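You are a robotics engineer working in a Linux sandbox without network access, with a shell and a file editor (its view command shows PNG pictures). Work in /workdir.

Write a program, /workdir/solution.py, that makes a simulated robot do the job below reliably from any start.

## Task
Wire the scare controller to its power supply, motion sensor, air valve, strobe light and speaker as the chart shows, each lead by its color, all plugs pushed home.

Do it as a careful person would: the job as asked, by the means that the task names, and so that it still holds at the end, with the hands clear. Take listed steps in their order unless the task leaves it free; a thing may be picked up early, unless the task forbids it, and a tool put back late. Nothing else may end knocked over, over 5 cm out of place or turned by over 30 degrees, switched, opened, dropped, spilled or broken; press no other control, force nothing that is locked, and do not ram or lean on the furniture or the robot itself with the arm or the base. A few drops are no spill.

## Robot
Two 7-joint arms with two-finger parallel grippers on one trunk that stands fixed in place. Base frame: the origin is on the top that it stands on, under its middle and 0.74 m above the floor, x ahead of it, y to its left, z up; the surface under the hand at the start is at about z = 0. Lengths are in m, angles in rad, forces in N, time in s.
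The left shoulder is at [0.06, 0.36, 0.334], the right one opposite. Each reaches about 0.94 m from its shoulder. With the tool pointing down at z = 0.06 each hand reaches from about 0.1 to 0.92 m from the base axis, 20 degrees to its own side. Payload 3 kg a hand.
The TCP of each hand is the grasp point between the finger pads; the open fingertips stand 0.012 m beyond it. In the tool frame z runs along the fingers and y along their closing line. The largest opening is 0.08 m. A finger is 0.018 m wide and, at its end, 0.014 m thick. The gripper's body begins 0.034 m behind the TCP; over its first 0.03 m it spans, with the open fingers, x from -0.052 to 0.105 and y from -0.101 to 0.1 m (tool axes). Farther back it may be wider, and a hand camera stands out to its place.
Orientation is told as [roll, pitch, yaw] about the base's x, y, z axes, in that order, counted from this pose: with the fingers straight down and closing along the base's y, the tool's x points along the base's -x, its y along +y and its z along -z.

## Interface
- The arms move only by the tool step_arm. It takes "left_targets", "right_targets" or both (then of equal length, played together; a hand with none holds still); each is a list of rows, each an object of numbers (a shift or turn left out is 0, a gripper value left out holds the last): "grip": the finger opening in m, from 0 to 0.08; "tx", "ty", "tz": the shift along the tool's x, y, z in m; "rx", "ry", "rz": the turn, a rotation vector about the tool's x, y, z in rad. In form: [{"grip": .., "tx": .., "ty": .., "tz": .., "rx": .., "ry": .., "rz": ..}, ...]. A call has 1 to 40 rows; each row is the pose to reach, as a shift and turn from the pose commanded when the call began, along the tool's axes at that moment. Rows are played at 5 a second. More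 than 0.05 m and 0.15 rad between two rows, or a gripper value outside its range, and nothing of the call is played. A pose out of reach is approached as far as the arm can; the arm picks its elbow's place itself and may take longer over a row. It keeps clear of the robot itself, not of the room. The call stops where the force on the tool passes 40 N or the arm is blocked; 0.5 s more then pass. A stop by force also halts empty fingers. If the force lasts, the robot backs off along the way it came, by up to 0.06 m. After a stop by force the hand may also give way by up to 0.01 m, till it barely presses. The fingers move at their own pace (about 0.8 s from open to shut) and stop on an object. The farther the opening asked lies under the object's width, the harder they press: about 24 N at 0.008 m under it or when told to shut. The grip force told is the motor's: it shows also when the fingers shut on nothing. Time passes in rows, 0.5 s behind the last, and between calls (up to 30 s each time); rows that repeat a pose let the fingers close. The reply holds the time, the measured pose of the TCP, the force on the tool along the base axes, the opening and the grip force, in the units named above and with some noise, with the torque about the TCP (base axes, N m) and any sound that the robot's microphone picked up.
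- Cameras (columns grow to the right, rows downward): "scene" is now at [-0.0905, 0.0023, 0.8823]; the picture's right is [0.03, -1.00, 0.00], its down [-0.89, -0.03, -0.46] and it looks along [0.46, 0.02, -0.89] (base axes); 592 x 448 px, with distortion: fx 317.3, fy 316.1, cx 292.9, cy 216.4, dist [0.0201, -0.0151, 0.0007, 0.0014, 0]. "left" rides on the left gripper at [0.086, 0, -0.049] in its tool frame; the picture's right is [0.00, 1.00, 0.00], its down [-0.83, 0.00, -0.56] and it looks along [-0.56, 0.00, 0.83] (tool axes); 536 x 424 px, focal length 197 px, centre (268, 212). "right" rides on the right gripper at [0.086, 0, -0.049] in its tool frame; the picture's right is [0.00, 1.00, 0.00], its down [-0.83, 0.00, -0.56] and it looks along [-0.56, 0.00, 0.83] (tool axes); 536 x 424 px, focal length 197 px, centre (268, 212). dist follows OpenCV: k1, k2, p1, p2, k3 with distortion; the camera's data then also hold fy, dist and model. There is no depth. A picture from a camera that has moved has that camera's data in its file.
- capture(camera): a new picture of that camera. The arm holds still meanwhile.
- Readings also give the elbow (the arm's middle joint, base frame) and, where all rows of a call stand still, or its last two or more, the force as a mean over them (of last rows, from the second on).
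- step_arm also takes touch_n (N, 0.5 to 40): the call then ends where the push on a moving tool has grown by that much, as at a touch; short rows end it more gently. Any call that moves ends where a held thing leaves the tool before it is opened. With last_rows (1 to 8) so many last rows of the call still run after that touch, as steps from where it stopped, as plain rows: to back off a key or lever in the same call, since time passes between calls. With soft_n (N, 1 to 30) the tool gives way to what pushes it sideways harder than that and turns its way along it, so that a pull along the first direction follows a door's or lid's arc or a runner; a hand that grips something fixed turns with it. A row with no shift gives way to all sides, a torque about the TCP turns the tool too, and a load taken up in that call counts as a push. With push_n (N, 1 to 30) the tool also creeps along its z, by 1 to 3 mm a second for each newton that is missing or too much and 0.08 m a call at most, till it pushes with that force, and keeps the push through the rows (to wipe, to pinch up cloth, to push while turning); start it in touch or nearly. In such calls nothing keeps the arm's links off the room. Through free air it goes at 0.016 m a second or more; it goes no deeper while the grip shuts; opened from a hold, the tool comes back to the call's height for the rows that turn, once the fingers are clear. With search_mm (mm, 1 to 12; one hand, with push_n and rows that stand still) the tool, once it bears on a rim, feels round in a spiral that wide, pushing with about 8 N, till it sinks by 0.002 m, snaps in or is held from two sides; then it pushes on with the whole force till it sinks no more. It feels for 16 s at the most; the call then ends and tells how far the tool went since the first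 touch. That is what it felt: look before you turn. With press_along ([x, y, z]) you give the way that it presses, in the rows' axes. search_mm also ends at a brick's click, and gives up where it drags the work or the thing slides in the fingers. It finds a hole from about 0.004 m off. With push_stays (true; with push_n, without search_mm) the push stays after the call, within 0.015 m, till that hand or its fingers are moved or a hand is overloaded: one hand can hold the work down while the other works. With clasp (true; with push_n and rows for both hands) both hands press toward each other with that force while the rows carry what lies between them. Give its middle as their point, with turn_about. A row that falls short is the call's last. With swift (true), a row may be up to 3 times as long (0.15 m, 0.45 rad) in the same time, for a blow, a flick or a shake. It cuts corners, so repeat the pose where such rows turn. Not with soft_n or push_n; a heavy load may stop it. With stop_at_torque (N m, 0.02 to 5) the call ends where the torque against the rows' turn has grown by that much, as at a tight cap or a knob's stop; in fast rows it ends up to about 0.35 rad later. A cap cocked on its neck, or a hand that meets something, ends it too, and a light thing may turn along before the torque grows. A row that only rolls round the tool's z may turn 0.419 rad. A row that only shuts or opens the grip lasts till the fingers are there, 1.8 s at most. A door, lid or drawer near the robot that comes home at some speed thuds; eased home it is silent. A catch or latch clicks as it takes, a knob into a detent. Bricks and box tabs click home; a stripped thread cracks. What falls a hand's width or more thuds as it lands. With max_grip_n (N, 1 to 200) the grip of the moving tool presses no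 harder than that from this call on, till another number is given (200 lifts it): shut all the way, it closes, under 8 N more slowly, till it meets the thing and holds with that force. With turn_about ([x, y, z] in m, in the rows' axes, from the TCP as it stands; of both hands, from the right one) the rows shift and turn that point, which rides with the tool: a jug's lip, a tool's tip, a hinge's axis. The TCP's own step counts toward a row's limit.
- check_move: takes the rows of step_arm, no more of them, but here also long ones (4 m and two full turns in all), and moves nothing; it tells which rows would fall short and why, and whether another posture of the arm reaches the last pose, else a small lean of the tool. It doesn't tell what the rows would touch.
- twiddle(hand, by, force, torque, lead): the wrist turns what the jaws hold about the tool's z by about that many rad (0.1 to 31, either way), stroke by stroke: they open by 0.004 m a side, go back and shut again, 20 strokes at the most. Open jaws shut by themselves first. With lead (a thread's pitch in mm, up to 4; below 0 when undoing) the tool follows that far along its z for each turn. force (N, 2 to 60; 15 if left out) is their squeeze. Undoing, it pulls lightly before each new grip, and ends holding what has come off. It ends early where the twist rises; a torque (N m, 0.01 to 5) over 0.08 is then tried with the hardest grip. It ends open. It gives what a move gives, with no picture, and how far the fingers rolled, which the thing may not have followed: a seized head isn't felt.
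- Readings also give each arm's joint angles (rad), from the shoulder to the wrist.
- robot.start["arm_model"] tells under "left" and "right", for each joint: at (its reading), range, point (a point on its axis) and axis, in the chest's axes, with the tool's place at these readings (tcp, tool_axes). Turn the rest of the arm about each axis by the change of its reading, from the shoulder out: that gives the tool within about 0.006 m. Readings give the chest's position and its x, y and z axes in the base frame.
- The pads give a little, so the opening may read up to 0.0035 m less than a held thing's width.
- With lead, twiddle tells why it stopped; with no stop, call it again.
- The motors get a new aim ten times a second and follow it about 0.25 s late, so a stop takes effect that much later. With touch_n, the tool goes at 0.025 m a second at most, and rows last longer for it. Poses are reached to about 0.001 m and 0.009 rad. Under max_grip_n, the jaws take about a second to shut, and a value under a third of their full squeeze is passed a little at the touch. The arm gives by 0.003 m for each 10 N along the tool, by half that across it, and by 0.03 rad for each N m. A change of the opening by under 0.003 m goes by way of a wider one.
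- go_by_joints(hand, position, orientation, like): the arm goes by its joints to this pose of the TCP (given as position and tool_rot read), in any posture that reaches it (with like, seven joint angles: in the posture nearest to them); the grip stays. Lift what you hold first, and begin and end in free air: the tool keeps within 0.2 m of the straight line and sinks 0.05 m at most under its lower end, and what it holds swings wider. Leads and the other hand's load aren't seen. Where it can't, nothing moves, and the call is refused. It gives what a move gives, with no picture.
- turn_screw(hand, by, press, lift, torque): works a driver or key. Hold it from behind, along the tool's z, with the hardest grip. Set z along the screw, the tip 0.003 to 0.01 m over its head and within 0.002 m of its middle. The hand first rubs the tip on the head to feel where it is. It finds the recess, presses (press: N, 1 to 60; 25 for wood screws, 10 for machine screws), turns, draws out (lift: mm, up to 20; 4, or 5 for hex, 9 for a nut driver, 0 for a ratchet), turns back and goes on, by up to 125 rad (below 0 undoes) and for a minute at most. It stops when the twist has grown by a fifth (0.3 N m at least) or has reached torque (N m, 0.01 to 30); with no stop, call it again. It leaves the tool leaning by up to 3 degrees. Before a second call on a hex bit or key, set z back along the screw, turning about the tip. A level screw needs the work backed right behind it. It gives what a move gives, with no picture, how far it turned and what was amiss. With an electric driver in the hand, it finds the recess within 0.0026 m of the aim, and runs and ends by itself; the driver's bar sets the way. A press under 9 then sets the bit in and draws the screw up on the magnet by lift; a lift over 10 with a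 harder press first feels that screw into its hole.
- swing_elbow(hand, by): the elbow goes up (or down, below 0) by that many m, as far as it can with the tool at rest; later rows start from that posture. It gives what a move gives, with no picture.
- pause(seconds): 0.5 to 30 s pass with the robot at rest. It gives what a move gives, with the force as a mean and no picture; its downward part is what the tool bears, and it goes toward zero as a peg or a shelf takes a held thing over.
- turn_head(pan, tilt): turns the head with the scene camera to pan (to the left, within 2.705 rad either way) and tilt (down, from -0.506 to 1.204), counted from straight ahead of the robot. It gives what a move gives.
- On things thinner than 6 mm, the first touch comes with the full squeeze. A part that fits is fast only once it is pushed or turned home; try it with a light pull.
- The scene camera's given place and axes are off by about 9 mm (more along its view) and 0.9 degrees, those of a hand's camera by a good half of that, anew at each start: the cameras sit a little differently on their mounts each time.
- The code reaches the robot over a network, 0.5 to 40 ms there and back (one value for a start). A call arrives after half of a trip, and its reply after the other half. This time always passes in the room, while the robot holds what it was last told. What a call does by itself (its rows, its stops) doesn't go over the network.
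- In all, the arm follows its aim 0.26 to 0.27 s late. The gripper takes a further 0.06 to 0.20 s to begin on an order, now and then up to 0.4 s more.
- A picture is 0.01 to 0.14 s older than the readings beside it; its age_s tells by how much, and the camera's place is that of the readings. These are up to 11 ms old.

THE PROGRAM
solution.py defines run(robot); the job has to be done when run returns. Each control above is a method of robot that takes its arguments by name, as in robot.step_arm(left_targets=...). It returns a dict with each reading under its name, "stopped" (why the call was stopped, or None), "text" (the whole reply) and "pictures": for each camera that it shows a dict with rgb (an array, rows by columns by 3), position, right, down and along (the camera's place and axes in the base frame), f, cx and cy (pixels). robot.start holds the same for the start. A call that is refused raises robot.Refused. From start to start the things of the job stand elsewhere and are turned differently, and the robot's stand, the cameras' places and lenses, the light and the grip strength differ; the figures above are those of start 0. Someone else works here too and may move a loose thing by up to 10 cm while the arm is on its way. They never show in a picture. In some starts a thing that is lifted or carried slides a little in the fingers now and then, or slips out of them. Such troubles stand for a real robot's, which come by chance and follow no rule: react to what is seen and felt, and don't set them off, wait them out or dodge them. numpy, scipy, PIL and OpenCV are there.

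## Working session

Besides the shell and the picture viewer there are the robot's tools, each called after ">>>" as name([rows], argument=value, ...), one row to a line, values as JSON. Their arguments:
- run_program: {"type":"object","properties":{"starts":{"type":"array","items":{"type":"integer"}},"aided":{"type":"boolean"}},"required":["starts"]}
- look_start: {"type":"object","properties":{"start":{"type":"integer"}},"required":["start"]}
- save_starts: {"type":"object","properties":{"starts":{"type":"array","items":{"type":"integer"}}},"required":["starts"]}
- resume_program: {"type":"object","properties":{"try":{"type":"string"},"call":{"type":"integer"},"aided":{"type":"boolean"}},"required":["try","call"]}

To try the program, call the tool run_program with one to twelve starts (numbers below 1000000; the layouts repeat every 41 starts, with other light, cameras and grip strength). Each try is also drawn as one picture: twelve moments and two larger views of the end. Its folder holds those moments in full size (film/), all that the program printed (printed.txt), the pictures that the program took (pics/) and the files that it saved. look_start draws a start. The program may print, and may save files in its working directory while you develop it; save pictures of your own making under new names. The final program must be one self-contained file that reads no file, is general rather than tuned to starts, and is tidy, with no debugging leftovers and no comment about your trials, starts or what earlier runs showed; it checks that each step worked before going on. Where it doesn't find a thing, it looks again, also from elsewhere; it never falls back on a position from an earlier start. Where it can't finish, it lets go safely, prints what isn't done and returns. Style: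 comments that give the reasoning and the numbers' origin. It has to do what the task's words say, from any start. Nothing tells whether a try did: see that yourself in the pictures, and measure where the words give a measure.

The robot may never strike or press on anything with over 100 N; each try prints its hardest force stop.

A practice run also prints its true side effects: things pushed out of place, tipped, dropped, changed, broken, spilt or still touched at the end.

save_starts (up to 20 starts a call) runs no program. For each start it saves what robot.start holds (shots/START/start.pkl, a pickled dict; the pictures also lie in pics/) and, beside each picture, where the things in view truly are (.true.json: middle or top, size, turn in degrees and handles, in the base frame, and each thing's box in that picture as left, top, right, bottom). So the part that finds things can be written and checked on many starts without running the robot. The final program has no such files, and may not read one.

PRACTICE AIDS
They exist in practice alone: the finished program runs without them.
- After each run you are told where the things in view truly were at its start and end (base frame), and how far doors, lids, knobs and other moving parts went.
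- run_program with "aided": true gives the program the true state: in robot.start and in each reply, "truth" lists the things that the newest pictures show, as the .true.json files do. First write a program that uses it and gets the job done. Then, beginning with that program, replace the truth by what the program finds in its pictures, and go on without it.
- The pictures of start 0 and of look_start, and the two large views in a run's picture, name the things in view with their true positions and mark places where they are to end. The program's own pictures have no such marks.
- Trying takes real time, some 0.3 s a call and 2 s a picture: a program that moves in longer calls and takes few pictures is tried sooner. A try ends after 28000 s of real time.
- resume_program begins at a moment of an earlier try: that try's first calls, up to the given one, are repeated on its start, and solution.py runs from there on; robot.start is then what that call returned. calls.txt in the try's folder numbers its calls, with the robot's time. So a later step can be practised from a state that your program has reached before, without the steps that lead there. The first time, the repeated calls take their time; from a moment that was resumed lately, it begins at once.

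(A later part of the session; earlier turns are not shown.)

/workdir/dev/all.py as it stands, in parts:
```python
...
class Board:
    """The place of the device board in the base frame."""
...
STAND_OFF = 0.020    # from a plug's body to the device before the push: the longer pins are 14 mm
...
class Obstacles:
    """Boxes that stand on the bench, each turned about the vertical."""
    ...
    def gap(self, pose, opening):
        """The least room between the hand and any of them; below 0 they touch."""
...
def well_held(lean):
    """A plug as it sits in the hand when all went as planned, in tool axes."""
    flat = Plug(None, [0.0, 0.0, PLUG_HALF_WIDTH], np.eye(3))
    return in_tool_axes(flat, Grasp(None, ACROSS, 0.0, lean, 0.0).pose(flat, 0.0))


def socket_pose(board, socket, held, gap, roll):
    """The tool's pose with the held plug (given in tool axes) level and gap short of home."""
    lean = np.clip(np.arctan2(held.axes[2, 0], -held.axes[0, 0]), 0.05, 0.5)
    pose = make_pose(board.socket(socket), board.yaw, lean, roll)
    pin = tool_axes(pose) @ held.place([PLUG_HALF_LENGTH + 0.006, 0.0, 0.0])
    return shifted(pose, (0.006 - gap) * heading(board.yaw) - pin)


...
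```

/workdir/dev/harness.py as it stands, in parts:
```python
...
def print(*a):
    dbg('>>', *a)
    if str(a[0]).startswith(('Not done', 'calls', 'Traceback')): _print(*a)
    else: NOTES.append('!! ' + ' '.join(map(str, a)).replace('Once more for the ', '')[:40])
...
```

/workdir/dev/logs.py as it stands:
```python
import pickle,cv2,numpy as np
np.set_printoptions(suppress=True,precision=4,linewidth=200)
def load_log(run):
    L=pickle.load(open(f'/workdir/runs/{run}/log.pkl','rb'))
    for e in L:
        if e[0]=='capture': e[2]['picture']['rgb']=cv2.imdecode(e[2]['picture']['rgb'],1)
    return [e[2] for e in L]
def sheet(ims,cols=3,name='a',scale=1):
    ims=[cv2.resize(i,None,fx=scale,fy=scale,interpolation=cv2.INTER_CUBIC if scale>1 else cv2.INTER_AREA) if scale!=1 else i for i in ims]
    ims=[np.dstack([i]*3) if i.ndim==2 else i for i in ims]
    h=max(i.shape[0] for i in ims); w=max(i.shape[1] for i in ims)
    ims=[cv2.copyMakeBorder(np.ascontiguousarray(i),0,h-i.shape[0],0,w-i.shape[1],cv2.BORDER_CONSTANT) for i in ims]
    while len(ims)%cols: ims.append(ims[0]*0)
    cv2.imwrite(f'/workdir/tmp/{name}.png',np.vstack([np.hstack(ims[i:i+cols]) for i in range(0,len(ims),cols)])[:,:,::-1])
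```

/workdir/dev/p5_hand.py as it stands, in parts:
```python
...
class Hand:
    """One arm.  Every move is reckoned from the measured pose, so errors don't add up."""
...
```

>>> run_program(starts=[26,35,33,34,18,57,36,37,38,39,0,3], aided=true)

```text
start 26: the program ran to its end; ended at 948 s after 540 calls; force stops 0; side effects: none; picture: runs/021_start26/film.png
truly, at the start (base frame, m): yellow lead middle [0.337, 0.077, 0.004]; yellow plug middle [0.318, 0.316, 0.007], turned 2.0 degrees; yellow plug middle [0.356, -0.16, 0.007], turned 179.0 degrees; black lead middle [0.242, -0.145, 0.003]; black plug middle [0.252, 0.093, 0.007], turned -2.0 degrees; black plug middle [0.231, -0.382, 0.007], turned 177.0 degrees; green lead middle [0.296, -0.08, 0.003]; green plug middle [0.257, 0.189, 0.007], turned -171.0 degrees; green plug middle [0.351, -0.346, 0.007], turned 5.0 degrees; blue lead middle [0.381, -0.179, 0.003]; blue plug middle [0.392, 0.058, 0.007], turned -10.0 degrees; blue plug middle [0.391, -0.416, 0.007], turned 5.0 degrees; red lead middle [0.334, -0.098, 0.004]; red plug middle [0.375, 0.135, 0.007], turned -4.0 degrees; red plug middle [0.266, -0.326, 0.007], turned 162.0 degrees; wiring chart middle [0.683, 0.006, 0.133], turned -90.0 degrees
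truly, at the end (base frame, m): yellow lead middle [0.343, 0.072, 0.019]; yellow plug middle [0.438, 0.165, 0.042], turned -69.0 degrees; yellow plug middle [0.438, 0.083, 0.042], turned -94.0 degrees; black lead middle [0.321, 0.151, 0.019]; black plug middle [0.436, 0.265, 0.042], turned -59.0 degrees; black plug middle [0.436, 0.039, 0.042], turned -81.0 degrees; green lead middle [0.329, -0.19, 0.018]; green plug middle [0.438, -0.005, 0.042], turned -85.0 degrees; green plug middle [0.438, -0.375, 0.042], turned 95.0 degrees; blue lead middle [0.338, -0.123, 0.02]; blue plug middle [0.436, -0.049, 0.042], turned -58.0 degrees; blue plug middle [0.436, -0.268, 0.042], turned -94.0 degrees; red lead middle [0.348, -0.098, 0.018]; red plug middle [0.436, -0.093, 0.042], turned -83.0 degrees; red plug middle [0.436, -0.175, 0.042], turned 137.0 degrees
blue 5 along r move; blue 8 askew l move; blue 8 across l in; !! blue lead: the fingers shut to 0.0164 m; blue 5 across r in; blue 8 across l in; yellow 2 along l move; red 7 across l in; red 6 along r move; red 6 across r in; yellow 1 across r in; yellow 2 across l in; green 9 across l in; green 4 along l move; green 4 across r in; black 0 across r in; black 3 across l in; !! All ten plugs sit where the chart shows 
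calls 540 checks 16 real s 858 clock 948.1 elbow -0.4019

start 35: the program ran to its end; ended at 961 s after 568 calls; force stops 0; side effects: none; picture: runs/021_start35/film.png
truly, at the start (base frame, m): yellow lead middle [0.392, 0.083, 0.004]; yellow plug middle [0.367, 0.321, 0.007], turned -173.0 degrees; yellow plug middle [0.418, -0.155, 0.007], turned 5.0 degrees; black lead middle [0.233, -0.051, 0.003]; black plug middle [0.24, 0.187, 0.007], turned -2.0 degrees; black plug middle [0.224, -0.288, 0.007], turned 178.0 degrees; green lead middle [0.332, 0.064, 0.003]; green plug middle [0.327, 0.339, 0.007], turned 1.0 degrees; green plug middle [0.329, -0.211, 0.007], turned 178.0 degrees; blue lead middle [0.387, 0.016, 0.003]; blue plug middle [0.408, 0.242, 0.007], turned -166.0 degrees; blue plug middle [0.372, -0.212, 0.007], turned -166.0 degrees; red lead middle [0.343, -0.126, 0.003]; red plug middle [0.366, 0.111, 0.007], turned -6.0 degrees; red plug middle [0.323, -0.363, 0.007], turned -4.0 degrees; short spider leg middle [0.443, 0.457, 0.055], turned 0.0 degrees
truly, at the end (base frame, m): yellow lead middle [0.346, 0.116, 0.017]; yellow plug middle [0.438, 0.215, 0.042], turned -21.0 degrees; yellow plug middle [0.438, 0.133, 0.042], turned -95.0 degrees; black lead middle [0.321, 0.201, 0.019]; black plug middle [0.436, 0.315, 0.042], turned -86.0 degrees; black plug middle [0.436, 0.089, 0.042], turned -140.0 degrees; green lead middle [0.33, -0.139, 0.016]; green plug middle [0.438, 0.045, 0.042], turned -74.0 degrees; green plug middle [0.438, -0.325, 0.042], turned -112.0 degrees; blue lead middle [0.363, -0.066, 0.015]; blue plug middle [0.436, 0.001, 0.042], turned -116.0 degrees; blue plug middle [0.436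, -0.218, 0.042], turned 89.0 degrees; red lead middle [0.328, -0.099, 0.029]; red plug middle [0.436, -0.043, 0.042], turned -89.0 degrees; red plug middle [0.436, -0.125, 0.042], turned -149.0 degrees
yellow 1 along r move; red 6 along r move; blue 5 along r move; cannot rise; yellow 1 across r in; yellow 2 askew l move; yellow 2 across l in; blue 5 across r in; blue 8 along l move; blue 8 across l in; green 9 across l in; green 4 cable l move; green 4 across r in; red 7 across l move; red 7 across l in; red 6 across r in; black 0 across r in; black 3 across l in; !! All ten plugs sit where the chart shows 
calls 568 checks 17 real s 920 clock 960.9 elbow -0.397

start 33: the program ran to its end; ended at 1128 s after 617 calls; force stops 0; side effects: none; picture: runs/021_start33/film.png
truly, at the start (base frame, m): yellow lead middle [0.366, 0.02, 0.003]; yellow plug middle [0.368, 0.26, 0.007], turned 179.0 degrees; yellow plug middle [0.364, -0.22, 0.007], turned 0.0 degrees; black lead middle [0.314, -0.306, 0.003]; black plug middle [0.326, -0.069, 0.007], turned -3.0 degrees; black plug middle [0.3, -0.544, 0.007], turned 177.0 degrees; green lead middle [0.321, -0.078, 0.003]; green plug middle [0.281, 0.194, 0.007], turned 8.0 degrees; green plug middle [0.359, -0.35, 0.007], turned -172.0 degrees; blue lead middle [0.398, -0.236, 0.003]; blue plug middle [0.377, 0.001, 0.007], turned -179.0 degrees; blue plug middle [0.423, -0.472, 0.007], turned 7.0 degrees; red lead middle [0.264, -0.07, 0.003]; red plug middle [0.234, 0.166, 0.007], turned 7.0 degrees; red plug middle [0.292, -0.306, 0.007], turned 7.0 degrees; wiring chart middle [0.678, -0.087, 0.133], turned -93.0 degrees
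truly, at the end (base frame, m): yellow lead middle [0.347, 0.025, 0.02]; yellow plug middle [0.438, 0.115, 0.042], turned -75.0 degrees; yellow plug middle [0.438, 0.033, 0.042], turned 91.0 degrees; black lead middle [0.358, 0.045, 0.03]; black plug middle [0.436, 0.215, 0.042], turned 91.0 degrees; black plug middle [0.436, -0.011, 0.042], turned 90.0 degrees; green lead middle [0.353, -0.214, 0.022]; green plug middle [0.438, -0.055, 0.042], turned 88.0 degrees; green plug middle [0.438, -0.425, 0.042], turned 90.0 degrees; blue lead middle [0.357, -0.156, 0.025]; blue plug middle [0.436, -0.099, 0.042], turned -66.0 degrees; blue plug middle [0.436, -0.318, 0.042], turned 90.0 degrees; red lead middle [0.311, -0.189, 0.02]; red plug middle [0.436, -0.143, 0.042], turned -155.0 degrees; red plug middle [0.436, -0.225, 0.042], turned 97.0 degrees
blue 5 along r move; blue 8 cable l move; high hold; green 9 across l move; blue 5 across r in; blue 8 across l in; green 4 across r in; green 9 askew l move; wedged [-13.2   3.1   4.7]; green 9 across r in; yellow 1 askew r move; yellow 1 across r in; yellow 2 across l in; no top view; black 3 cable l move; no top view; black 3 askew l move; black 3 across l in; black 0 reversed l move; black 0 across r in; red 7 across l in; red 6 across r in; swing 0.06; !! All ten plugs sit where the chart shows 
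calls 617 checks 18 real s 1135 clock 1128.4 elbow -0.4194

start 34: the program ran to its end; ended at 1236 s after 732 calls; force stops 1, the hardest at 40 N; side effects: none; picture: runs/021_start34/film.png
truly, at the start (base frame, m): yellow lead middle [0.355, 0.043, 0.003]; yellow plug middle [0.365, 0.282, 0.007], turned 177.0 degrees; yellow plug middle [0.343, -0.197, 0.007], turned -2.0 degrees; black lead middle [0.168, -0.024, 0.003]; black plug middle [0.148, 0.212, 0.007], turned 5.0 degrees; black plug middle [0.186, -0.262, 0.007], turned -176.0 degrees; green lead middle [0.242, -0.034, 0.003]; green plug middle [0.242, 0.241, 0.007], turned 0.0 degrees; green plug middle [0.239, -0.309, 0.007], turned 180.0 degrees; blue lead middle [0.386, -0.113, 0.003]; blue plug middle [0.419, 0.122, 0.007], turned 170.0 degrees; blue plug middle [0.354, -0.349, 0.007], turned -7.0 degrees; red lead middle [0.407, -0.189, 0.003]; red plug middle [0.385, 0.04, 0.007], turned -154.0 degrees; red plug middle [0.38, -0.423, 0.007], turned 177.0 degrees; wiring chart middle [0.666, -0.056, 0.133], turned -91.0 degrees
truly, at the end (base frame, m): yellow lead middle [0.311, 0.176, 0.019]; yellow plug middle [0.438, 0.215, 0.042], turned 96.0 degrees; yellow plug middle [0.438, 0.133, 0.042], turned -172.0 degrees; black lead middle [0.321, 0.197, 0.023]; black plug middle [0.436, 0.315, 0.042], turned 88.0 degrees; black plug middle [0.436, 0.089, 0.042], turned 108.0 degrees; green lead middle [0.329, -0.137, 0.017]; green plug middle [0.438, 0.045, 0.042], turned -51.0 degrees; green plug middle [0.438, -0.325, 0.042], turned -162.0 degrees; blue lead middle [0.333, -0.092, 0.02]; blue plug middle [0.436, 0.001, 0.041], turned -89.0 degrees; blue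 plug middle [0.436, -0.218, 0.042], turned -133.0 degrees; red lead middle [0.359, -0.101, 0.018]; red plug middle [0.436, -0.043, 0.042], turned 86.0 degrees; red plug middle [0.436, -0.125, 0.042], turned -174.0 degrees
blue 8 along l move; blue 5 along r move; yellow 2 along l move; blue 8 across l in; blue 5 across r in; red 7 cable l move; red 7 across l in; doubt [8]; red 6 along l move; !! red lead: the fingers shut to 0.0005 m; red 6 cable l move; high hold; red 6 cable l move; red 6 across l in; yellow 1 along r move; yellow 1 across r in; yellow 2 across l in; green 9 along l move; green 9 across l in; green 4 cable l move; green 4 across r in; black 0 across r in; !! black lead: the arm can't make that move; black 3 along l move; black 3 across l in; no top view; black 0 cable r move; no top view; black 0 cable r move; black 0 across r in; !! All ten plugs sit where the chart shows 
calls 732 checks 24 real s 1063 clock 1235.8 elbow -0.3842

start 18: the program ran to its end; ended at 1385 s after 787 calls; force stops 0; side effects: none; picture: runs/021_start18/film.png
truly, at the start (base frame, m): yellow lead middle [0.334, -0.078, 0.003]; yellow plug middle [0.301, 0.16, 0.007], turned -173.0 degrees; yellow plug middle [0.365, -0.315, 0.007], turned 8.0 degrees; black lead middle [0.158, -0.139, 0.003]; black plug middle [0.118, 0.096, 0.007], turned 10.0 degrees; green lead middle [0.277, 0.016, 0.003]; green plug middle [0.267, 0.29, 0.007], turned 2.0 degrees; green plug middle [0.285, -0.259, 0.007], turned -178.0 degrees; blue lead middle [0.406, -0.251, 0.003]; blue plug middle [0.398, -0.013, 0.007], turned -178.0 degrees; blue plug middle [0.414, -0.489, 0.007], turned 2.0 degrees; red lead middle [0.281, -0.182, 0.003]; red plug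 middle [0.24, 0.052, 0.007], turned 10.0 degrees; red plug middle [0.321, -0.416, 0.007], turned 10.0 degrees; wiring chart middle [0.68, -0.059, 0.133], turned -89.0 degrees; short spider leg middle [0.443, 0.357, 0.055], turned 0.0 degrees
truly, at the end (base frame, m): yellow lead middle [0.34, 0.02, 0.019]; yellow plug middle [0.438, 0.115, 0.042], turned -17.0 degrees; yellow plug middle [0.438, 0.033, 0.042], turned 96.0 degrees; black lead middle [0.321, 0.102, 0.019]; black plug middle [0.436, 0.215, 0.042], turned -81.0 degrees; black plug middle [0.436, -0.011, 0.042], turned -115.0 degrees; green lead middle [0.377, -0.251, 0.03]; green plug middle [0.438, -0.055, 0.042], turned 87.0 degrees; green plug middle [0.438, -0.425, 0.042], turned 88.0 degrees; blue lead middle [0.339, -0.172, 0.018]; blue plug middle [0.436, -0.099, 0.042], turned -48.0 degrees; blue plug middle [0.436, -0.318, 0.042], turned -103.0 degrees; red lead middle [0.324, -0.15, 0.021]; red plug middle [0.436, -0.143, 0.041], turned -89.0 degrees; red plug middle [0.436, -0.225, 0.042], turned -130.0 degrees
blue 5 along r move; blue 8 cable l move; yellow 2 along l move; blue 8 along l move; blue 8 across l in; blue 5 along r move; blue 5 across r in; yellow 1 across r in; yellow 2 across l in; red 7 across l in; red 6 across r in; green 4 across r in; green 9 along l move; !! green lead: it snagged on something; green 9 across l move; green 9 across l move; green 9 across l move; green 9 across r in; !! green lead: the arm can't make that move; swing 0.05; swing 0.06; green 9 reversed l move; green 9 reversed l move; green 9 across r in; !! green lead: the arm can't make that move; green 9 reversed l move; cannot rise; green 9 across r in; black 0 along r move; cannot rise; black 0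 across r in; black 3 across l in; swing 0.06; !! All ten plugs sit where the chart shows 
calls 787 checks 25 real s 1235 clock 1384.9 elbow -0.4518

start 57: the program ran to its end; ended at 1160 s after 668 calls; force stops 0; side effects: none; picture: runs/021_start57/film.png
truly, at the start (base frame, m): yellow lead middle [0.37, -0.059, 0.003]; yellow plug middle [0.331, 0.177, 0.007], turned -170.0 degrees; yellow plug middle [0.422, -0.292, 0.007], turned 10.0 degrees; black lead middle [0.298, -0.273, 0.003]; black plug middle [0.26, -0.039, 0.007], turned -165.0 degrees; black plug middle [0.318, -0.509, 0.007], turned -176.0 degrees; green lead middle [0.289, -0.005, 0.003]; green plug middle [0.241, 0.265, 0.007], turned 10.0 degrees; green plug middle [0.334, -0.277, 0.007], turned -171.0 degrees; blue lead middle [0.372, -0.169, 0.004]; blue plug middle [0.372, 0.067, 0.007], turned 3.0 degrees; blue plug middle [0.376, -0.406, 0.007], turned -180.0 degrees; red lead middle [0.244, -0.138, 0.003]; red plug middle [0.232, 0.099, 0.007], turned 3.0 degrees; red plug middle [0.254, -0.376, 0.007], turned 3.0 degrees; wiring chart middle [0.673, -0.093, 0.133], turned -88.0 degrees
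truly, at the end (base frame, m): yellow lead middle [0.323, 0.039, 0.017]; yellow plug middle [0.438, 0.115, 0.042], turned 67.0 degrees; yellow plug middle [0.438, 0.033, 0.042], turned -96.0 degrees; black lead middle [0.321, 0.098, 0.018]; black plug middle [0.436, 0.215, 0.042], turned -90.0 degrees; black plug middle [0.436, -0.011, 0.042], turned -127.0 degrees; green lead middle [0.36, -0.239, 0.018]; green plug middle [0.438, -0.055, 0.042], turned -62.0 degrees; green plug middle [0.438, -0.425, 0.042], turned -101.0 degrees; blue lead middle [0.323, -0.197, 0.017]; blue plug middle [0.436, -0.099, 0.042], turned -82.0 degrees; blue plug middle [0.436, -0.318, 0.042], turned -79.0 degrees; red lead middle [0.311, -0.192, 0.02]; red plug middle [0.436, -0.143, 0.042], turned -45.0 degrees; red plug middle [0.436, -0.225, 0.042], turned -154.0 degrees
blue 5 along r move; yellow 1 across r in; !! yellow lead: a finger landed on somethin; yellow 1 along r move; yellow 2 along l move; yellow 1 across r in; yellow 2 along l move; yellow 2 across l in; blue 8 along l move; blue 8 across l in; blue 5 across r in; green 9 across l move; green 4 across r in; green 9 across l move; green 9 across l move; green 9 across r in; swing 0.05; black 0 across r in; black 3 across l in; no top view; red 7 along l move; red 7 across l in; red 6 across r in; swing 0.06; !! All ten plugs sit where the chart shows 
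calls 668 checks 20 real s 1043 clock 1160.4 elbow -0.4243

start 36: the program ran to its end; ended at 886 s after 497 calls; force stops 0; side effects: none; picture: runs/021_start36/film.png
truly, at the start (base frame, m): yellow lead middle [0.362, 0.042, 0.003]; yellow plug middle [0.365, 0.282, 0.007], turned 179.0 degrees; yellow plug middle [0.356, -0.198, 0.007], turned -1.0 degrees; black lead middle [0.226, -0.061, 0.003]; black plug middle [0.193, 0.174, 0.007], turned 8.0 degrees; black plug middle [0.258, -0.297, 0.007], turned -172.0 degrees; green lead middle [0.283, 0.066, 0.003]; green plug middle [0.322, 0.338, 0.007], turned 171.0 degrees; green plug middle [0.213, -0.199, 0.007], turned -73.0 degrees; blue lead middle [0.38, -0.078, 0.003]; blue plug middle [0.407, 0.158, 0.007], turned 173.0 degrees; blue plug middle [0.352, -0.315, 0.007], turned -6.0 degrees; red lead middle [0.273, 0.018, 0.004]; red plug middle [0.239, 0.251, 0.007], turned -1.0 degrees; red plug middle [0.313, -0.214, 0.007], turned 0.0 degrees; short spider leg middle [0.443, 0.507, 0.055], turned 0.0 degrees
truly, at the end (base frame, m): yellow lead middle [0.359, 0.151, 0.021]; yellow plug middle [0.438, 0.265, 0.042], turned -53.0 degrees; yellow plug middle [0.438, 0.183, 0.042], turned -89.0 degrees; black lead middle [0.322, 0.249, 0.018]; black plug middle [0.436, 0.365, 0.042], turned 80.0 degrees; black plug middle [0.436, 0.139, 0.042], turned 118.0 degrees; green lead middle [0.347, -0.076, 0.015]; green plug middle [0.438, 0.095, 0.042], turned -88.0 degrees; green plug middle [0.438, -0.275, 0.042], turned -172.0 degrees; blue lead middle [0.335, -0.027, 0.017]; blue plug middle [0.436, 0.051, 0.042], turned 74.0 degrees; blue plug middle [0.436, -0.168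, 0.042], turned -99.0 degrees; red lead middle [0.321, -0.029, 0.018]; red plug middle [0.436, 0.007, 0.042], turned -64.0 degrees; red plug middle [0.436, -0.075, 0.042], turned -87.0 degrees
blue 5 along r move; yellow 2 along l move; blue 8 across l in; blue 5 across r in; yellow 1 along r move; yellow 1 across r in; yellow 2 across l in; green 9 across l in; green 4 cable r move; high hold; stepping over; !! green lead: it snagged on something; green 4 across r in; red 6 across r in; red 7 across l in; black 0 across r in; black 3 across l in; !! All ten plugs sit where the chart shows 
calls 497 checks 14 real s 829 clock 885.6 elbow -0.3653

start 37: the program ran to its end; ended at 992 s after 566 calls; force stops 0; side effects: none; picture: runs/021_start37/film.png
truly, at the start (base frame, m): yellow lead middle [0.413, 0.091, 0.003]; yellow plug middle [0.415, 0.331, 0.007], turned 179.0 degrees; yellow plug middle [0.391, -0.147, 0.007], turned -53.0 degrees; black lead middle [0.185, -0.159, 0.003]; black plug middle [0.151, 0.076, 0.007], turned 8.0 degrees; black plug middle [0.218, -0.395, 0.007], turned -172.0 degrees; green lead middle [0.289, -0.057, 0.003]; green plug middle [0.243, 0.213, 0.007], turned 1.0 degrees; green plug middle [0.345, -0.326, 0.007], turned 11.0 degrees; blue lead middle [0.279, -0.047, 0.004]; blue plug middle [0.309, 0.186, 0.007], turned -178.0 degrees; blue plug middle [0.267, -0.28, 0.007], turned 11.0 degrees; red lead middle [0.408, -0.061, 0.003]; red plug middle [0.396, 0.177, 0.007], turned 1.0 degrees; red plug middle [0.423, -0.299, 0.007], turned 5.0 degrees; wiring chart middle [0.67, -0.107, 0.133], turned -92.0 degrees
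truly, at the end (base frame, m): yellow lead middle [0.346, 0.067, 0.021]; yellow plug middle [0.438, 0.165, 0.042], turned -165.0 degrees; yellow plug middle [0.438, 0.083, 0.042], turned 82.0 degrees; black lead middle [0.321, 0.151, 0.019]; black plug middle [0.436, 0.265, 0.042], turned -95.0 degrees; black plug middle [0.436, 0.039, 0.042], turned -114.0 degrees; green lead middle [0.331, -0.19, 0.015]; green plug middle [0.438, -0.005, 0.042], turned -93.0 degrees; green plug middle [0.438, -0.375, 0.042], turned 93.0 degrees; blue lead middle [0.347, -0.123, 0.017]; blue plug middle [0.436, -0.049, 0.042], turned -90.0 degrees; blue plug middle [0.436, -0.268, 0.042], turned 97.0 degrees; red lead middle [0.338, -0.088, 0.016]; red plug middle [0.436, -0.093, 0.042], turned -90.0 degrees; red plug middle [0.436, -0.175, 0.042], turned -118.0 degrees
red 7 along l move; red 6 along r move; yellow 2 along r move; red 6 across r in; red 7 across l in; yellow 1 cable r move; high hold; !! yellow lead: the fingers shut to 0.0004 ; yellow 1 cable r move; yellow 1 across r in; yellow 2 across l in; green 9 across l in; green 4 across r in; blue 8 across l in; blue 5 cable l move; blue 5 across r in; black 0 along r move; black 0 across r in; black 3 across l in; !! All ten plugs sit where the chart shows 
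calls 566 checks 17 real s 942 clock 992.2 elbow -0.38

start 38: the program ran to its end; ended at 923 s after 533 calls; force stops 0; side effects: none; picture: runs/021_start38/film.png
truly, at the start (base frame, m): yellow lead middle [0.334, 0.033, 0.003]; yellow plug middle [0.318, 0.272, 0.007], turned 5.0 degrees; yellow plug middle [0.349, -0.207, 0.007], turned 5.0 degrees; black lead middle [0.195, -0.011, 0.003]; black plug middle [0.178, 0.226, 0.007], turned 4.0 degrees; black plug middle [0.211, -0.248, 0.007], turned -176.0 degrees; green lead middle [0.271, -0.023, 0.003]; green plug middle [0.279, 0.251, 0.007], turned -2.0 degrees; green plug middle [0.26, -0.298, 0.007], turned 178.0 degrees; blue lead middle [0.393, -0.014, 0.003]; blue plug middle [0.396, 0.224, 0.007], turned 179.0 degrees; blue plug middle [0.388, -0.252, 0.007], turned -56.0 degrees; red lead middle [0.37, -0.115, 0.003]; red plug middle [0.321, 0.118, 0.007], turned 12.0 degrees; red plug middle [0.417, -0.348, 0.007], turned 12.0 degrees; wiring chart middle [0.682, 0.03, 0.133], turned -88.0 degrees
truly, at the end (base frame, m): yellow lead middle [0.319, 0.194, 0.016]; yellow plug middle [0.438, 0.215, 0.042], turned 53.0 degrees; yellow plug middle [0.438, 0.133, 0.042], turned 92.0 degrees; black lead middle [0.321, 0.201, 0.019]; black plug middle [0.436, 0.315, 0.042], turned -87.0 degrees; black plug middle [0.436, 0.089, 0.042], turned 89.0 degrees; green lead middle [0.329, -0.142, 0.017]; green plug middle [0.438, 0.045, 0.042], turned -46.0 degrees; green plug middle [0.438, -0.325, 0.042], turned -92.0 degrees; blue lead middle [0.366, -0.076, 0.016]; blue plug middle [0.436, 0.001, 0.042], turned -90.0 degrees; blue plug middle [0.436, -0.218, 0.042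], turned -140.0 degrees; red lead middle [0.34, -0.066, 0.017]; red plug middle [0.436, -0.043, 0.042], turned -93.0 degrees; red plug middle [0.436, -0.125, 0.042], turned 113.0 degrees
red 7 along l move; red 7 across l in; red 6 across r in; blue 8 along l move; yellow 2 along l move; blue 8 across l in; blue 5 along r move; blue 5 across r in; yellow 1 across r in; yellow 2 cable r move; yellow 2 across l in; green 9 across l in; green 4 cable r move; green 4 across r in; black 0 across r in; black 3 across l in; !! All ten plugs sit where the chart shows 
calls 533 checks 16 real s 837 clock 923.0 elbow -0.3645

start 39: the program ran to its end; ended at 945 s after 536 calls; force stops 0; side effects: none; picture: runs/021_start39/film.png
truly, at the start (base frame, m): yellow lead middle [0.412, 0.129, 0.003]; yellow plug middle [0.395, 0.368, 0.007], turned -177.0 degrees; yellow plug middle [0.427, -0.111, 0.007], turned 4.0 degrees; black lead middle [0.196, -0.021, 0.003]; black plug middle [0.219, 0.216, 0.007], turned -5.0 degrees; black plug middle [0.172, -0.258, 0.007], turned 174.0 degrees; green lead middle [0.3, 0.102, 0.003]; green plug middle [0.322, 0.37, 0.007], turned -171.0 degrees; green plug middle [0.275, -0.169, 0.007], turned -6.0 degrees; blue lead middle [0.392, -0.11, 0.003]; blue plug middle [0.39, 0.128, 0.007], turned -180.0 degrees; blue plug middle [0.393, -0.347, 0.007], turned 1.0 degrees; red lead middle [0.299, 0.022, 0.004]; red plug middle [0.25, 0.252, 0.007], turned 22.0 degrees; red plug middle [0.307, -0.215, 0.007], turned 179.0 degrees; wiring chart middle [0.671, -0.012, 0.133], turned -88.0 degrees
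truly, at the end (base frame, m): yellow lead middle [0.339, 0.125, 0.016]; yellow plug middle [0.438, 0.215, 0.042], turned 39.0 degrees; yellow plug middle [0.438, 0.133, 0.042], turned 76.0 degrees; black lead middle [0.321, 0.201, 0.019]; black plug middle [0.436, 0.315, 0.042], turned -125.0 degrees; black plug middle [0.436, 0.089, 0.042], turned -137.0 degrees; green lead middle [0.336, -0.127, 0.019]; green plug middle [0.438, 0.045, 0.042], turned -72.0 degrees; green plug middle [0.438, -0.325, 0.042], turned 92.0 degrees; blue lead middle [0.323, -0.108, 0.017]; blue plug middle [0.436, 0.001, 0.042], turned 90.0 degrees; blue plug middle [0.436, -0.218, 0.042], turned 90.0 degrees; red lead middle [0.338, -0.078, 0.021]; red plug middle [0.436, -0.043, 0.042], turned -91.0 degrees; red plug middle [0.436, -0.125, 0.042], turned 91.0 degrees
yellow 2 along l move; yellow 1 along r move; blue 5 along r move; yellow 1 across r in; yellow 2 along l move; yellow 2 across l in; blue 8 along l move; blue 5 across r in; blue 8 across l in; green 4 across r in; green 9 across l in; red 6 across r in; red 7 across l in; black 0 across r in; black 3 across l in; !! All ten plugs sit where the chart shows 
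calls 536 checks 15 real s 842 clock 944.7 elbow -0.3693

start 0: the program ran to its end; ended at 946 s after 529 calls; force stops 0; side effects: none; picture: runs/021_start0/film.png
truly, at the start (base frame, m): yellow lead middle [0.351, 0.044, 0.003]; yellow plug middle [0.368, 0.283, 0.007], turned 176.0 degrees; yellow plug middle [0.334, -0.195, 0.007], turned -3.0 degrees; black lead middle [0.275, -0.066, 0.004]; black plug middle [0.232, 0.166, 0.007], turned -173.0 degrees; black plug middle [0.342, -0.293, 0.007], turned 15.0 degrees; green lead middle [0.225, 0.061, 0.003]; green plug middle [0.262, 0.333, 0.007], turned -8.0 degrees; green plug middle [0.186, -0.211, 0.007], turned 172.0 degrees; blue lead middle [0.393, -0.106, 0.003]; blue plug middle [0.419, 0.128, 0.007], turned -15.0 degrees; blue plug middle [0.402, -0.343, 0.007], turned 6.0 degrees; red lead middle [0.284, -0.103, 0.003]; red plug middle [0.284, 0.133, 0.007], turned 2.0 degrees; red plug middle [0.285, -0.339, 0.007], turned 0.0 degrees; wiring chart middle [0.675, -0.006, 0.133], turned -89.0 degrees
truly, at the end (base frame, m): yellow lead middle [0.342, 0.115, 0.02]; yellow plug middle [0.438, 0.215, 0.042], turned -68.0 degrees; yellow plug middle [0.438, 0.133, 0.042], turned -94.0 degrees; black lead middle [0.329, 0.176, 0.02]; black plug middle [0.436, 0.315, 0.042], turned 77.0 degrees; black plug middle [0.436, 0.089, 0.042], turned -91.0 degrees; green lead middle [0.329, -0.141, 0.019]; green plug middle [0.438, 0.045, 0.042], turned -74.0 degrees; green plug middle [0.438, -0.325, 0.042], turned -146.0 degrees; blue lead middle [0.336, -0.075, 0.018]; blue plug middle [0.436, 0.001, 0.042], turned -83.0 degrees; blue plug middle [0.436, -0.218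, 0.042], turned -148.0 degrees; red lead middle [0.314, -0.088, 0.016]; red plug middle [0.436, -0.043, 0.042], turned -58.0 degrees; red plug middle [0.436, -0.125, 0.042], turned 126.0 degrees
blue 8 along l move; blue 5 along r move; blue 5 across r in; blue 8 across l in; yellow 1 along r move; yellow 1 across r in; yellow 2 across l in; black 0 across r in; black 3 across l in; red 7 across l in; red 6 across r in; !! red lead: it snagged on something; red 6 cable l move; red 6 across r in; green 9 across l in; green 4 across r in; !! All ten plugs sit where the chart shows 
calls 529 checks 15 real s 871 clock 945.5 elbow -0.3642

start 3: the program ran to its end; ended at 894 s after 507 calls; force stops 0; side effects: none; picture: runs/021_start3/film.png
truly, at the start (base frame, m): yellow lead middle [0.383, 0.044, 0.004]; yellow plug middle [0.332, 0.278, 0.007], turned 11.0 degrees; yellow plug middle [0.43, -0.19, 0.007], turned -176.0 degrees; black lead middle [0.248, 0.013, 0.003]; black plug middle [0.288, 0.247, 0.008], turned -136.0 degrees; black plug middle [0.209, -0.221, 0.007], turned -9.0 degrees; green lead middle [0.276, 0.046, 0.004]; green plug middle [0.268, 0.32, 0.007], turned -178.0 degrees; green plug middle [0.289, -0.227, 0.007], turned 1.0 degrees; blue lead middle [0.388, -0.094, 0.003]; blue plug middle [0.421, 0.141, 0.007], turned 175.0 degrees; blue plug middle [0.355, -0.328, 0.007], turned -9.0 degrees; red lead middle [0.27, -0.079, 0.003]; red plug middle [0.293, 0.155, 0.007], turned -178.0 degrees; red plug middle [0.251, -0.314, 0.007], turned -5.0 degrees; wiring chart middle [0.678, 0.016, 0.133], turned -92.0 degrees
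truly, at the end (base frame, m): yellow lead middle [0.346, 0.115, 0.017]; yellow plug middle [0.438, 0.215, 0.042], turned -77.0 degrees; yellow plug middle [0.438, 0.133, 0.042], turned 155.0 degrees; black lead middle [0.321, 0.198, 0.019]; black plug middle [0.436, 0.315, 0.042], turned -56.0 degrees; black plug middle [0.436, 0.089, 0.042], turned 94.0 degrees; green lead middle [0.33, -0.139, 0.016]; green plug middle [0.438, 0.045, 0.042], turned -85.0 degrees; green plug middle [0.438, -0.325, 0.042], turned -170.0 degrees; blue lead middle [0.352, -0.066, 0.016]; blue plug middle [0.436, 0.001, 0.042], turned -88.0 degrees; blue plug middle [0.436, -0.218, 0.042], turned 90.0 degrees; red lead middle [0.315, -0.079, 0.017]; red plug middle [0.436, -0.043, 0.042], turned -89.0 degrees; red plug middle [0.436, -0.125, 0.042], turned -94.0 degrees
blue 5 along r move; yellow 1 across r in; yellow 2 along l move; yellow 2 across l in; blue 5 across r in; blue 8 along l move; blue 8 across l in; red 7 along l move; red 7 across l in; red 6 across r in; black 0 across r in; black 3 across l in; green 9 across l in; green 4 cable l move; green 4 across r in; !! All ten plugs sit where the chart shows 
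calls 507 checks 15 real s 829 clock 893.9 elbow -0.3639
```

```bash
cd /workdir/runs; mkdir -p /workdir/dev/old10; cp /workdir/dev/p*.py /workdir/dev/old10/; grep -l -E "leant|blocked" 021_*/log.txt 021_*/printed.txt; grep -n -B7 -A4 "cannot rise" 021_start35/log.txt 021_start18/log.txt | cut -c1-270
```

```text
021_start35/log.txt-120-    #93 r t=133.3 [0.4043, 0.2407, 0.0222] [0.005, -0.331, 0.211] F [0.1, 0.5, 2.1] w 0.029    
021_start35/log.txt-121-    #94 r t=146.8 [0.1501, 0.1528, 0.0755] [0.002, -0.333, 0.253] F [0.4, 0.2, -0.2] w 0.029 {'touch_n': 4.0}   
021_start35/log.txt-122-    #95 r t=147.9 [0.152, 0.1533, 0.0348] [0.002, -0.333, 0.262] F [-0.7, 0.4, -0.4] w 0.029    
021_start35/log.txt-123-    #96 r t=150.0 [0.1507, 0.1543, 0.0225] [-0.004, -0.323, 0.263] F [0.3, -0.1, 0.4] w 0.029 {'touch_n': 4.0}   
021_start35/log.txt-124-    #97 r t=151.1 [0.1507, 0.1543, 0.0226] [-0.004, -0.323, 0.263] F [-0.1, 0.7, -0.1] w 0.0398    
021_start35/log.txt-125-    #98 r t=152.9 [0.1505, 0.1549, 0.1938] [-0.003, -0.321, 0.264] F [0.2, -0.1, 0.6] w 0.0398   right hand out of reach, approached as far as the arm can: row 6 (row 6: the arm would meet the other arm; short by 0.027 m and 0.0 rad) 
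021_start35/log.txt-126-    #99 r t=153.6 [0.1504, 0.1551, 0.1936] [-0.003, -0.323, 0.264] F [0.4, 0.4, 0.0] w 0.0398   right hand out of reach, approached as far as the arm can: row 1 (row 1: the arm would meet the other arm; short by 0.02 m and 0.0 rad) 
021_start35/log.txt:127:== cannot rise
021_start35/log.txt-128-    #100 r t=154.7 [0.2509, 0.1604, 0.2505] [-0.003, 0.019, 0.166] F [0.5, 0.2, -0.2] w 0.0398    
021_start35/log.txt-129-    #101 r t=155.9 [0.3538, 0.1721, 0.305] [0.004, 0.365, 0.065] F [-0.5, 0.0, -0.2] w 0.0398    
021_start35/log.txt-130-    #102 r t=156.8 [0.4208, 0.1738, 0.3436] [0.0, 0.586, 0.0] F [-0.2, -0.5, -0.6] w 0.0398    
021_start35/log.txt-131-    #103 r t=158.0 [0.4209, 0.1743, 0.22] [-0.002, 0.599, 0.0] F [-0.3, -0.8, -0.7] w 0.0398    J [0.548, 0.695, 0.403, 1.405, 0.208, 1.468, 0.852]
--
021_start18/log.txt-694-    #551 l t=978.2 [0.2113, -0.0927, 0.0198] [0.0, -0.262, 0.414] F [-0.2, -0.1, 0.2] w 0.0149    
021_start18/log.txt-695-    #552 l t=983.4 [0.1845, -0.037, 0.0741] [-0.003, -0.258, 0.386] F [0.3, 0.0, -1.1] w 0.0149 {'touch_n': 4.0}   
021_start18/log.txt-696-    #553 l t=984.6 [0.1845, -0.0361, 0.0325] [-0.003, -0.258, 0.386] F [-0.5, 0.4, 0.6] w 0.0149    
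021_start18/log.txt-697-    #554 l t=987.1 [0.1833, -0.0388, 0.0197] [0.005, -0.264, 0.384] F [0.3, 0.0, 0.0] w 0.0149 {'touch_n': 4.0} stopped in row 8 (left hand): the force on the tool changed by as much as was asked; the commanded pose now li  
021_start18/log.txt-698-    #555 l t=988.0 [0.1833, -0.0388, 0.0197] [0.005, -0.264, 0.384] F [-0.2, 0.9, 0.3] w 0.0241    
021_start18/log.txt-699-    #556 l t=989.4 [0.1852, -0.0378, 0.1419] [0.003, -0.262, 0.384] F [0.3, 0.5, 0.1] w 0.024   left hand out of reach, approached as far as the arm can: row 4 (row 4: joint 7 at its end (1 is at the shoulder); short by 0.006 m and 0.0 rad) 
021_start18/log.txt-700-    #557 l t=990.3 [0.185, -0.0389, 0.1449] [0.005, -0.264, 0.384] F [0.3, -0.3, 1.4] w 0.024   left hand out of reach, approached as far as the arm can: row 1 (row 1: joint 1, 7 at its end (1 is at the shoulder); short by 0.016 m and 0.0 rad) 
021_start18/log.txt:701:== cannot rise
021_start18/log.txt-702-    #558 l t=993.1 [0.4198, 0.0771, 0.296] [-0.005, 0.6, -0.007] F [-0.6, -0.5, -0.6] w 0.024    
021_start18/log.txt-703-    #559 l t=997.1 [0.4218, 0.0749, 0.2197] [-0.002, 0.595, -0.003] F [0.4, -0.6, -0.1] w 0.024    J [0.405, 0.185, 0.147, 2.114, 0.279, 1.372, 0.424]
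021_start18/log.txt-704-    #560 l t=998.2 [0.4213, 0.0751, 0.2196] [-0.002, 0.595, -0.002] F [-0.3, 0.1, 0.6] w 0.0796    
021_start18/log.txt-705-    #561 picture 115 left
--
021_start18/log.txt-784-    #625 r t=1109.3 [0.1222, 0.0959, 0.0232] [0.004, -0.086, -3.009] F [-1.3, 0.5, 1.9] w 0.0288    
021_start18/log.txt-785-    #626 r t=1114.0 [0.1267, 0.1454, 0.0752] [-0.004, -0.093, -3.009] F [0.6, -0.1, 0.0] w 0.0288 {'touch_n': 4.0}   
021_start18/log.txt-786-    #627 r t=1115.0 [0.1273, 0.1446, 0.0361] [0.0, -0.084, -3.001] F [-0.8, 0.0, 0.0] w 0.0288    
021_start18/log.txt-787-    #628 r t=1117.1 [0.1283, 0.1473, 0.0239] [-0.004, -0.092, -3.007] F [0.5, -0.1, 0.4] w 0.0288 {'touch_n': 4.0}   
021_start18/log.txt-788-    #629 r t=1118.0 [0.1294, 0.1472, 0.0236] [-0.004, -0.092, -3.007] F [0.7, -1.2, 0.5] w 0.0399    
021_start18/log.txt-789-    #630 r t=1119.8 [0.1288, 0.1491, 0.2056] [0.0, -0.092, -3.007] F [-0.5, 0.2, 1.1] w 0.0399   right hand out of reach, approached as far as the arm can: row 6 (row 6: the arm would meet the other arm; short by 0.015 m and 0.0 rad) 
021_start18/log.txt-790-    #631 r t=1120.5 [0.1289, 0.1493, 0.2068] [0.0, -0.092, -3.007] F [-0.2, -0.5, 0.4] w 0.0399   right hand out of reach, approached as far as the arm can: row 1 (row 1: the arm would meet the other arm; short by 0.019 m and 0.0 rad) 
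021_start18/log.txt:791:== cannot rise
021_start18/log.txt-792-    #632 r t=1122.2 [0.1934, 0.1318, 0.2399] [0.0, 0.061, 2.552] F [0.2, -0.3, -0.6] w 0.0399    
021_start18/log.txt-793-    #633 r t=1123.8 [0.2466, 0.1188, 0.2662] [0.003, 0.188, 1.934] F [-0.7, -0.3, -0.3] w 0.0399    
021_start18/log.txt-794-    #634 r t=1125.3 [0.3043, 0.1071, 0.2981] [-0.002, 0.312, 1.334] F [0.1, 1.2, 0.1] w 0.0399    
021_start18/log.txt-795-    #635 r t=1127.2 [0.3658, 0.0891, 0.3285] [0.0, 0.468, 0.611] F [0.2, 0.9, -0.8] w 0.0399    
```

```bash
cd /workdir/runs; grep -E "^(option green 9|== step.*green 9|>>)" 021_start18/log.txt | cut -c1-200 | uniq | tail -32; grep -E "^(option green 9|== step.*green 9|>>)" 021_start57/log.txt | cut -c1-200 | uniq | tail -16
```

```text
>> Once more for the green lead: it snagged on something
option green 9 [ 0.2805 -0.2645  0.007 ] -83 m0.88 c0.00 pinned 0.04 False (6.34, 'across', 'left', array([ 0.2034, -0.0921,  0.0184, -2.352 ,  0.26  ,  0.    ]))
option green 9 [ 0.2802 -0.2647  0.0071] -83 m0.84 c0.00 pinned 0.04 False (6.09, 'across', 'left', array([ 0.2034, -0.0921,  0.0185, -2.3505,  0.26  ,  0.    ]))
== step 716.6 green 9 across l move 6.09
option green 9 [ 0.193  -0.1141  0.0069] -157 m0.88 c0.00 pinned None False (2.03, 'across', 'left', array([ 0.2041, -0.078 ,  0.0183, -2.7334,  0.26  ,  0.    ]))
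option green 9 [ 0.1936 -0.1144  0.0071] -157 m0.82 c0.00 pinned None False (1.81, 'across', 'left', array([ 0.2041, -0.078 ,  0.0185, -2.7355,  0.26  ,  0.    ]))
== step 756.1 green 9 across l move 1.81
option green 9 [ 0.2017 -0.1123  0.0069] -151 m0.89 c0.00 pinned None False (2.37, 'across', 'left', array([ 0.2039, -0.0628,  0.0183, -2.641 ,  0.26  ,  0.    ]))
option green 9 [ 0.2019 -0.112   0.0071] -153 m0.82 c0.00 pinned None False (2.08, 'across', 'left', array([ 0.204 , -0.0779,  0.0185, -2.6685,  0.26  ,  0.    ]))
== step 795.0 green 9 across l move 2.08
option green 9 [ 0.1987 -0.1051  0.007 ] -156 m0.89 c0.00 pinned None False (2.12, 'across', 'right', None)
option green 9 [ 0.1992 -0.1051  0.0071] -158 m0.83 c0.00 pinned None False (1.81, 'across', 'right', None)
== step 838.4 green 9 across r in 1.81
>> Once more for the green lead: the arm can't make that move
option green 9 [ 0.1997 -0.1055  0.0069] -157 m0.86 c0.00 pinned None False (2.81, 'reversed', 'left', array([ 0.2285, -0.0504,  0.0183,  0.3983,  0.26  ,  0.    ]))
option green 9 [ 0.1991 -0.1053  0.0071] -158 m0.83 c0.00 pinned None False (2.44, 'reversed', 'left', array([ 0.2285, -0.0504,  0.0185,  0.3886,  0.26  ,  0.    ]))
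== step 868.6 green 9 reversed l move 2.44
option green 9 [ 0.2131 -0.0987  0.0069] -152 m0.90 c0.00 pinned None False (2.98, 'reversed', 'left', array([ 0.2586, -0.1257,  0.0183,  0.4969,  0.26  ,  0.    ]))
option green 9 [ 0.2137 -0.0987  0.0071] -152 m0.83 c0.00 pinned None False (2.75, 'reversed', 'left', array([ 0.2286, -0.0507,  0.0185,  0.4905,  0.26  ,  0.    ]))
== step 902.0 green 9 reversed l move 2.75
option green 9 [ 0.2122 -0.0882  0.0069] -157 m0.90 c0.00 pinned None False (2.04, 'across', 'right', None)
option green 9 [ 0.2131 -0.0887  0.0071] -158 m0.86 c0.00 pinned None False (1.71, 'across', 'right', None)
== step 944.5 green 9 across r in 1.71
>> Once more for the green lead: the arm can't make that move
option green 9 [ 0.2121 -0.0896  0.0069] -159 m0.86 c0.00 pinned None False (3.31, 'along', 'left', array([ 0.1868, -0.0355,  0.0218, -4.3406,  0.09  ,  0.    ]))
option green 9 [ 0.213  -0.0888  0.0071] -158 m0.83 c0.00 pinned None False (3.1, 'reversed', 'left', array([ 0.1842, -0.0372,  0.0185,  0.3853,  0.26  ,  0.    ]))
== step 967.5 green 9 reversed l move 3.1
option green 9 [ 0.1823 -0.0452  0.0068] 171 m0.89 c0.00 pinned None False (1.59, 'across', 'right', None)
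option green 9 [ 0.1837 -0.0442  0.0071] 172 m0.84 c0.00 pinned None False (1.39, 'across', 'right', None)
== step 1013.3 green 9 across r in 1.39
>> All ten plugs sit where the chart shows them, and each was pressed home.
>> calls 787 checks 25 real s 1235 clock 1384.9 elbow -0.4518
option green 9 [ 0.334  -0.2748  0.007 ] -80 m0.84 c0.00 pinned None False (2.25, 'across', 'left', array([ 0.1892, -0.093 ,  0.0184, -2.0032,  0.26  ,  0.    ]))
option green 9 [ 0.3342 -0.2749  0.007 ] -80 m0.89 c0.00 pinned None False (2.11, 'across', 'left', array([ 0.1892, -0.093 ,  0.0184, -1.9975,  0.26  ,  0.    ]))
== step 496.5 green 9 across l move 2.11
option green 9 [ 0.1759 -0.1066  0.007 ] -168 m0.91 c0.00 pinned None False (1.69, 'across', 'left', array([ 0.2041, -0.0643,  0.0184, -2.9256,  0.26  ,  0.    ]))
option green 9 [ 0.1759 -0.1066  0.007 ] -168 m0.91 c0.00 pinned None False (1.79, 'across', 'left', array([ 0.2041, -0.0643,  0.0184, -2.9256,  0.26  ,  0.    ]))
option green 9 [ 0.1743 -0.1075  0.0068] -175 m0.87 c0.00 pinned None False (1.74, 'across', 'left', array([ 0.2043, -0.0667,  0.0182, -3.0594,  0.26  ,  0.    ]))
option green 9 [ 0.1746 -0.107   0.007 ] -174 m0.87 c0.00 pinned None False (1.46, 'across', 'left', array([ 0.2191, -0.0796,  0.0185, -3.0339,  0.26  ,  0.    ]))
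== step 614.0 green 9 across l move 1.46
option green 9 [ 0.2095 -0.0846  0.0069] 176 m0.90 c0.00 pinned None False (1.75, 'across', 'left', array([ 0.2041, -0.0501,  0.0183, -3.2117,  0.26  ,  0.    ]))
option green 9 [ 0.21   -0.0854  0.007 ] 176 m0.86 c0.00 pinned None False (1.63, 'across', 'left', array([ 0.2033, -0.0501,  0.0154, -3.2194,  0.26  ,  0.    ]))
== step 653.2 green 9 across l move 1.63
option green 9 [ 0.1986 -0.0549  0.0069] 165 m0.88 c0.00 pinned None False (1.93, 'across', 'right', None)
option green 9 [ 0.1988 -0.0546  0.007 ] 163 m0.88 c0.00 pinned None False (1.39, 'across', 'right', None)
== step 699.7 green 9 across r in 1.39
>> All ten plugs sit where the chart shows them, and each was pressed home.
>> calls 668 checks 20 real s 1043 clock 1160.4 elbow -0.4243
```

```bash
cd /workdir/dev; cat > t46.py <<'E'
from lib import *
class J: robot=None
h=Hand(J,'left',1)
for by in (-0.055,-0.005):
  B=Board(0.451,by,0); O=Obstacles(B,set(range(9))); O2=Obstacles(B,set(range(8)))
  for lean in (0.17,0.26,0.35,0.45):
    print(by,lean,end=': ')
    for roll in np.arange(0.0,0.5,0.06):
        P=[socket_pose(B,9,well_held(lean),g,-roll) for g in (0,STAND_OFF)]
        print('%.2f: %.3f %4.0f %4.0f |'%(roll,max(map(h.span,P)),1000*min(O.gap(p,0.024) for p in P),1000*min(O2.gap(p,0.024) for p in P)),end=' ')
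    print()
E
python3 t46.py; cd ../runs; for d in 0[12][8901]_*; do [ -f $d/log.txt ] && grep "^sockets" $d/log.txt | tail -1 | awk -F'[][]' -v d=$d '{split($4,a," "); printf "%s %.3f\n", substr(d,10), a[2]}'; done | sort -n -u | awk '{c[sprintf("%.2f",$2+0.005)]=c[sprintf("%.2f",$2+0.005)]" "$1} END{for(k in c) print k, c[k]}'
```

```text
-0.055 0.17: 0.00: 0.772    5    5 | 0.06: 0.762    4    4 | 0.12: 0.752    4    4 | 0.18: 0.742    4    4 | 0.24: 0.733    4    4 | 0.30: 0.725   -1    2 | 0.36: 0.718   -7   -5 | 0.42: 0.711   -7   -5 | 0.48: 0.705   -8   -5 | 
-0.055 0.26: 0.00: 0.766    5    5 | 0.06: 0.756    5    5 | 0.12: 0.746    5    5 | 0.18: 0.737    5    5 | 0.24: 0.728    4    5 | 0.30: 0.720   -2    5 | 0.36: 0.713   -7    2 | 0.42: 0.707   -7    2 | 0.48: 0.701   -7    2 | 
-0.055 0.35: 0.00: 0.760    6    6 | 0.06: 0.750    6    6 | 0.12: 0.741    6    6 | 0.18: 0.732    6    6 | 0.24: 0.724    2    6 | 0.30: 0.716   -3    6 | 0.36: 0.709   -3    6 | 0.42: 0.703   -4    6 | 0.48: 0.698   -4    6 | 
-0.055 0.45: 0.00: 0.755    6    6 | 0.06: 0.745    6    6 | 0.12: 0.736    6    6 | 0.18: 0.728    6    6 | 0.24: 0.720    0    6 | 0.30: 0.713    0    6 | 0.36: 0.706    0    6 | 0.42: 0.701   -3    6 | 0.48: 0.696   -4    6 | 
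-0.005 0.17: 0.00: 0.727    5    5 | 0.06: 0.717    4    4 | 0.12: 0.707    4    4 | 0.18: 0.698    4    4 | 0.24: 0.689    4    4 | 0.30: 0.681   -1    2 | 0.36: 0.674   -7   -5 | 0.42: 0.667   -7   -5 | 0.48: 0.661   -8   -5 | 
-0.005 0.26: 0.00: 0.720    5    5 | 0.06: 0.710    5    5 | 0.12: 0.701    5    5 | 0.18: 0.692    5    5 | 0.24: 0.683    4    5 | 0.30: 0.676   -2    5 | 0.36: 0.669   -7    2 | 0.42: 0.662   -7    2 | 0.48: 0.657   -7    2 | 
-0.005 0.35: 0.00: 0.714    6    6 | 0.06: 0.705    6    6 | 0.12: 0.695    6    6 | 0.18: 0.687    6    6 | 0.24: 0.679    2    6 | 0.30: 0.671   -3    6 | 0.36: 0.665   -3    6 | 0.42: 0.659   -4    6 | 0.48: 0.654   -4    6 | 
-0.005 0.45: 0.00: 0.708    6    6 | 0.06: 0.699    6    6 | 0.12: 0.691    6    6 | 0.18: 0.682    6    6 | 0.24: 0.675    0    6 | 0.30: 0.668    0    6 | 0.36: 0.662    0    6 | 0.42: 0.656   -3    6 | 0.48: 0.652   -4    6 | 
0.10  4 10 14 20 27 36
0.05  0 1 2 3 5 6 7 8 11 12 13 15 17 21 22 23 24 25 28 30 32 34 35 38 39
-0.05  18 33 57
0.00  9 19 26 29 31 37
```

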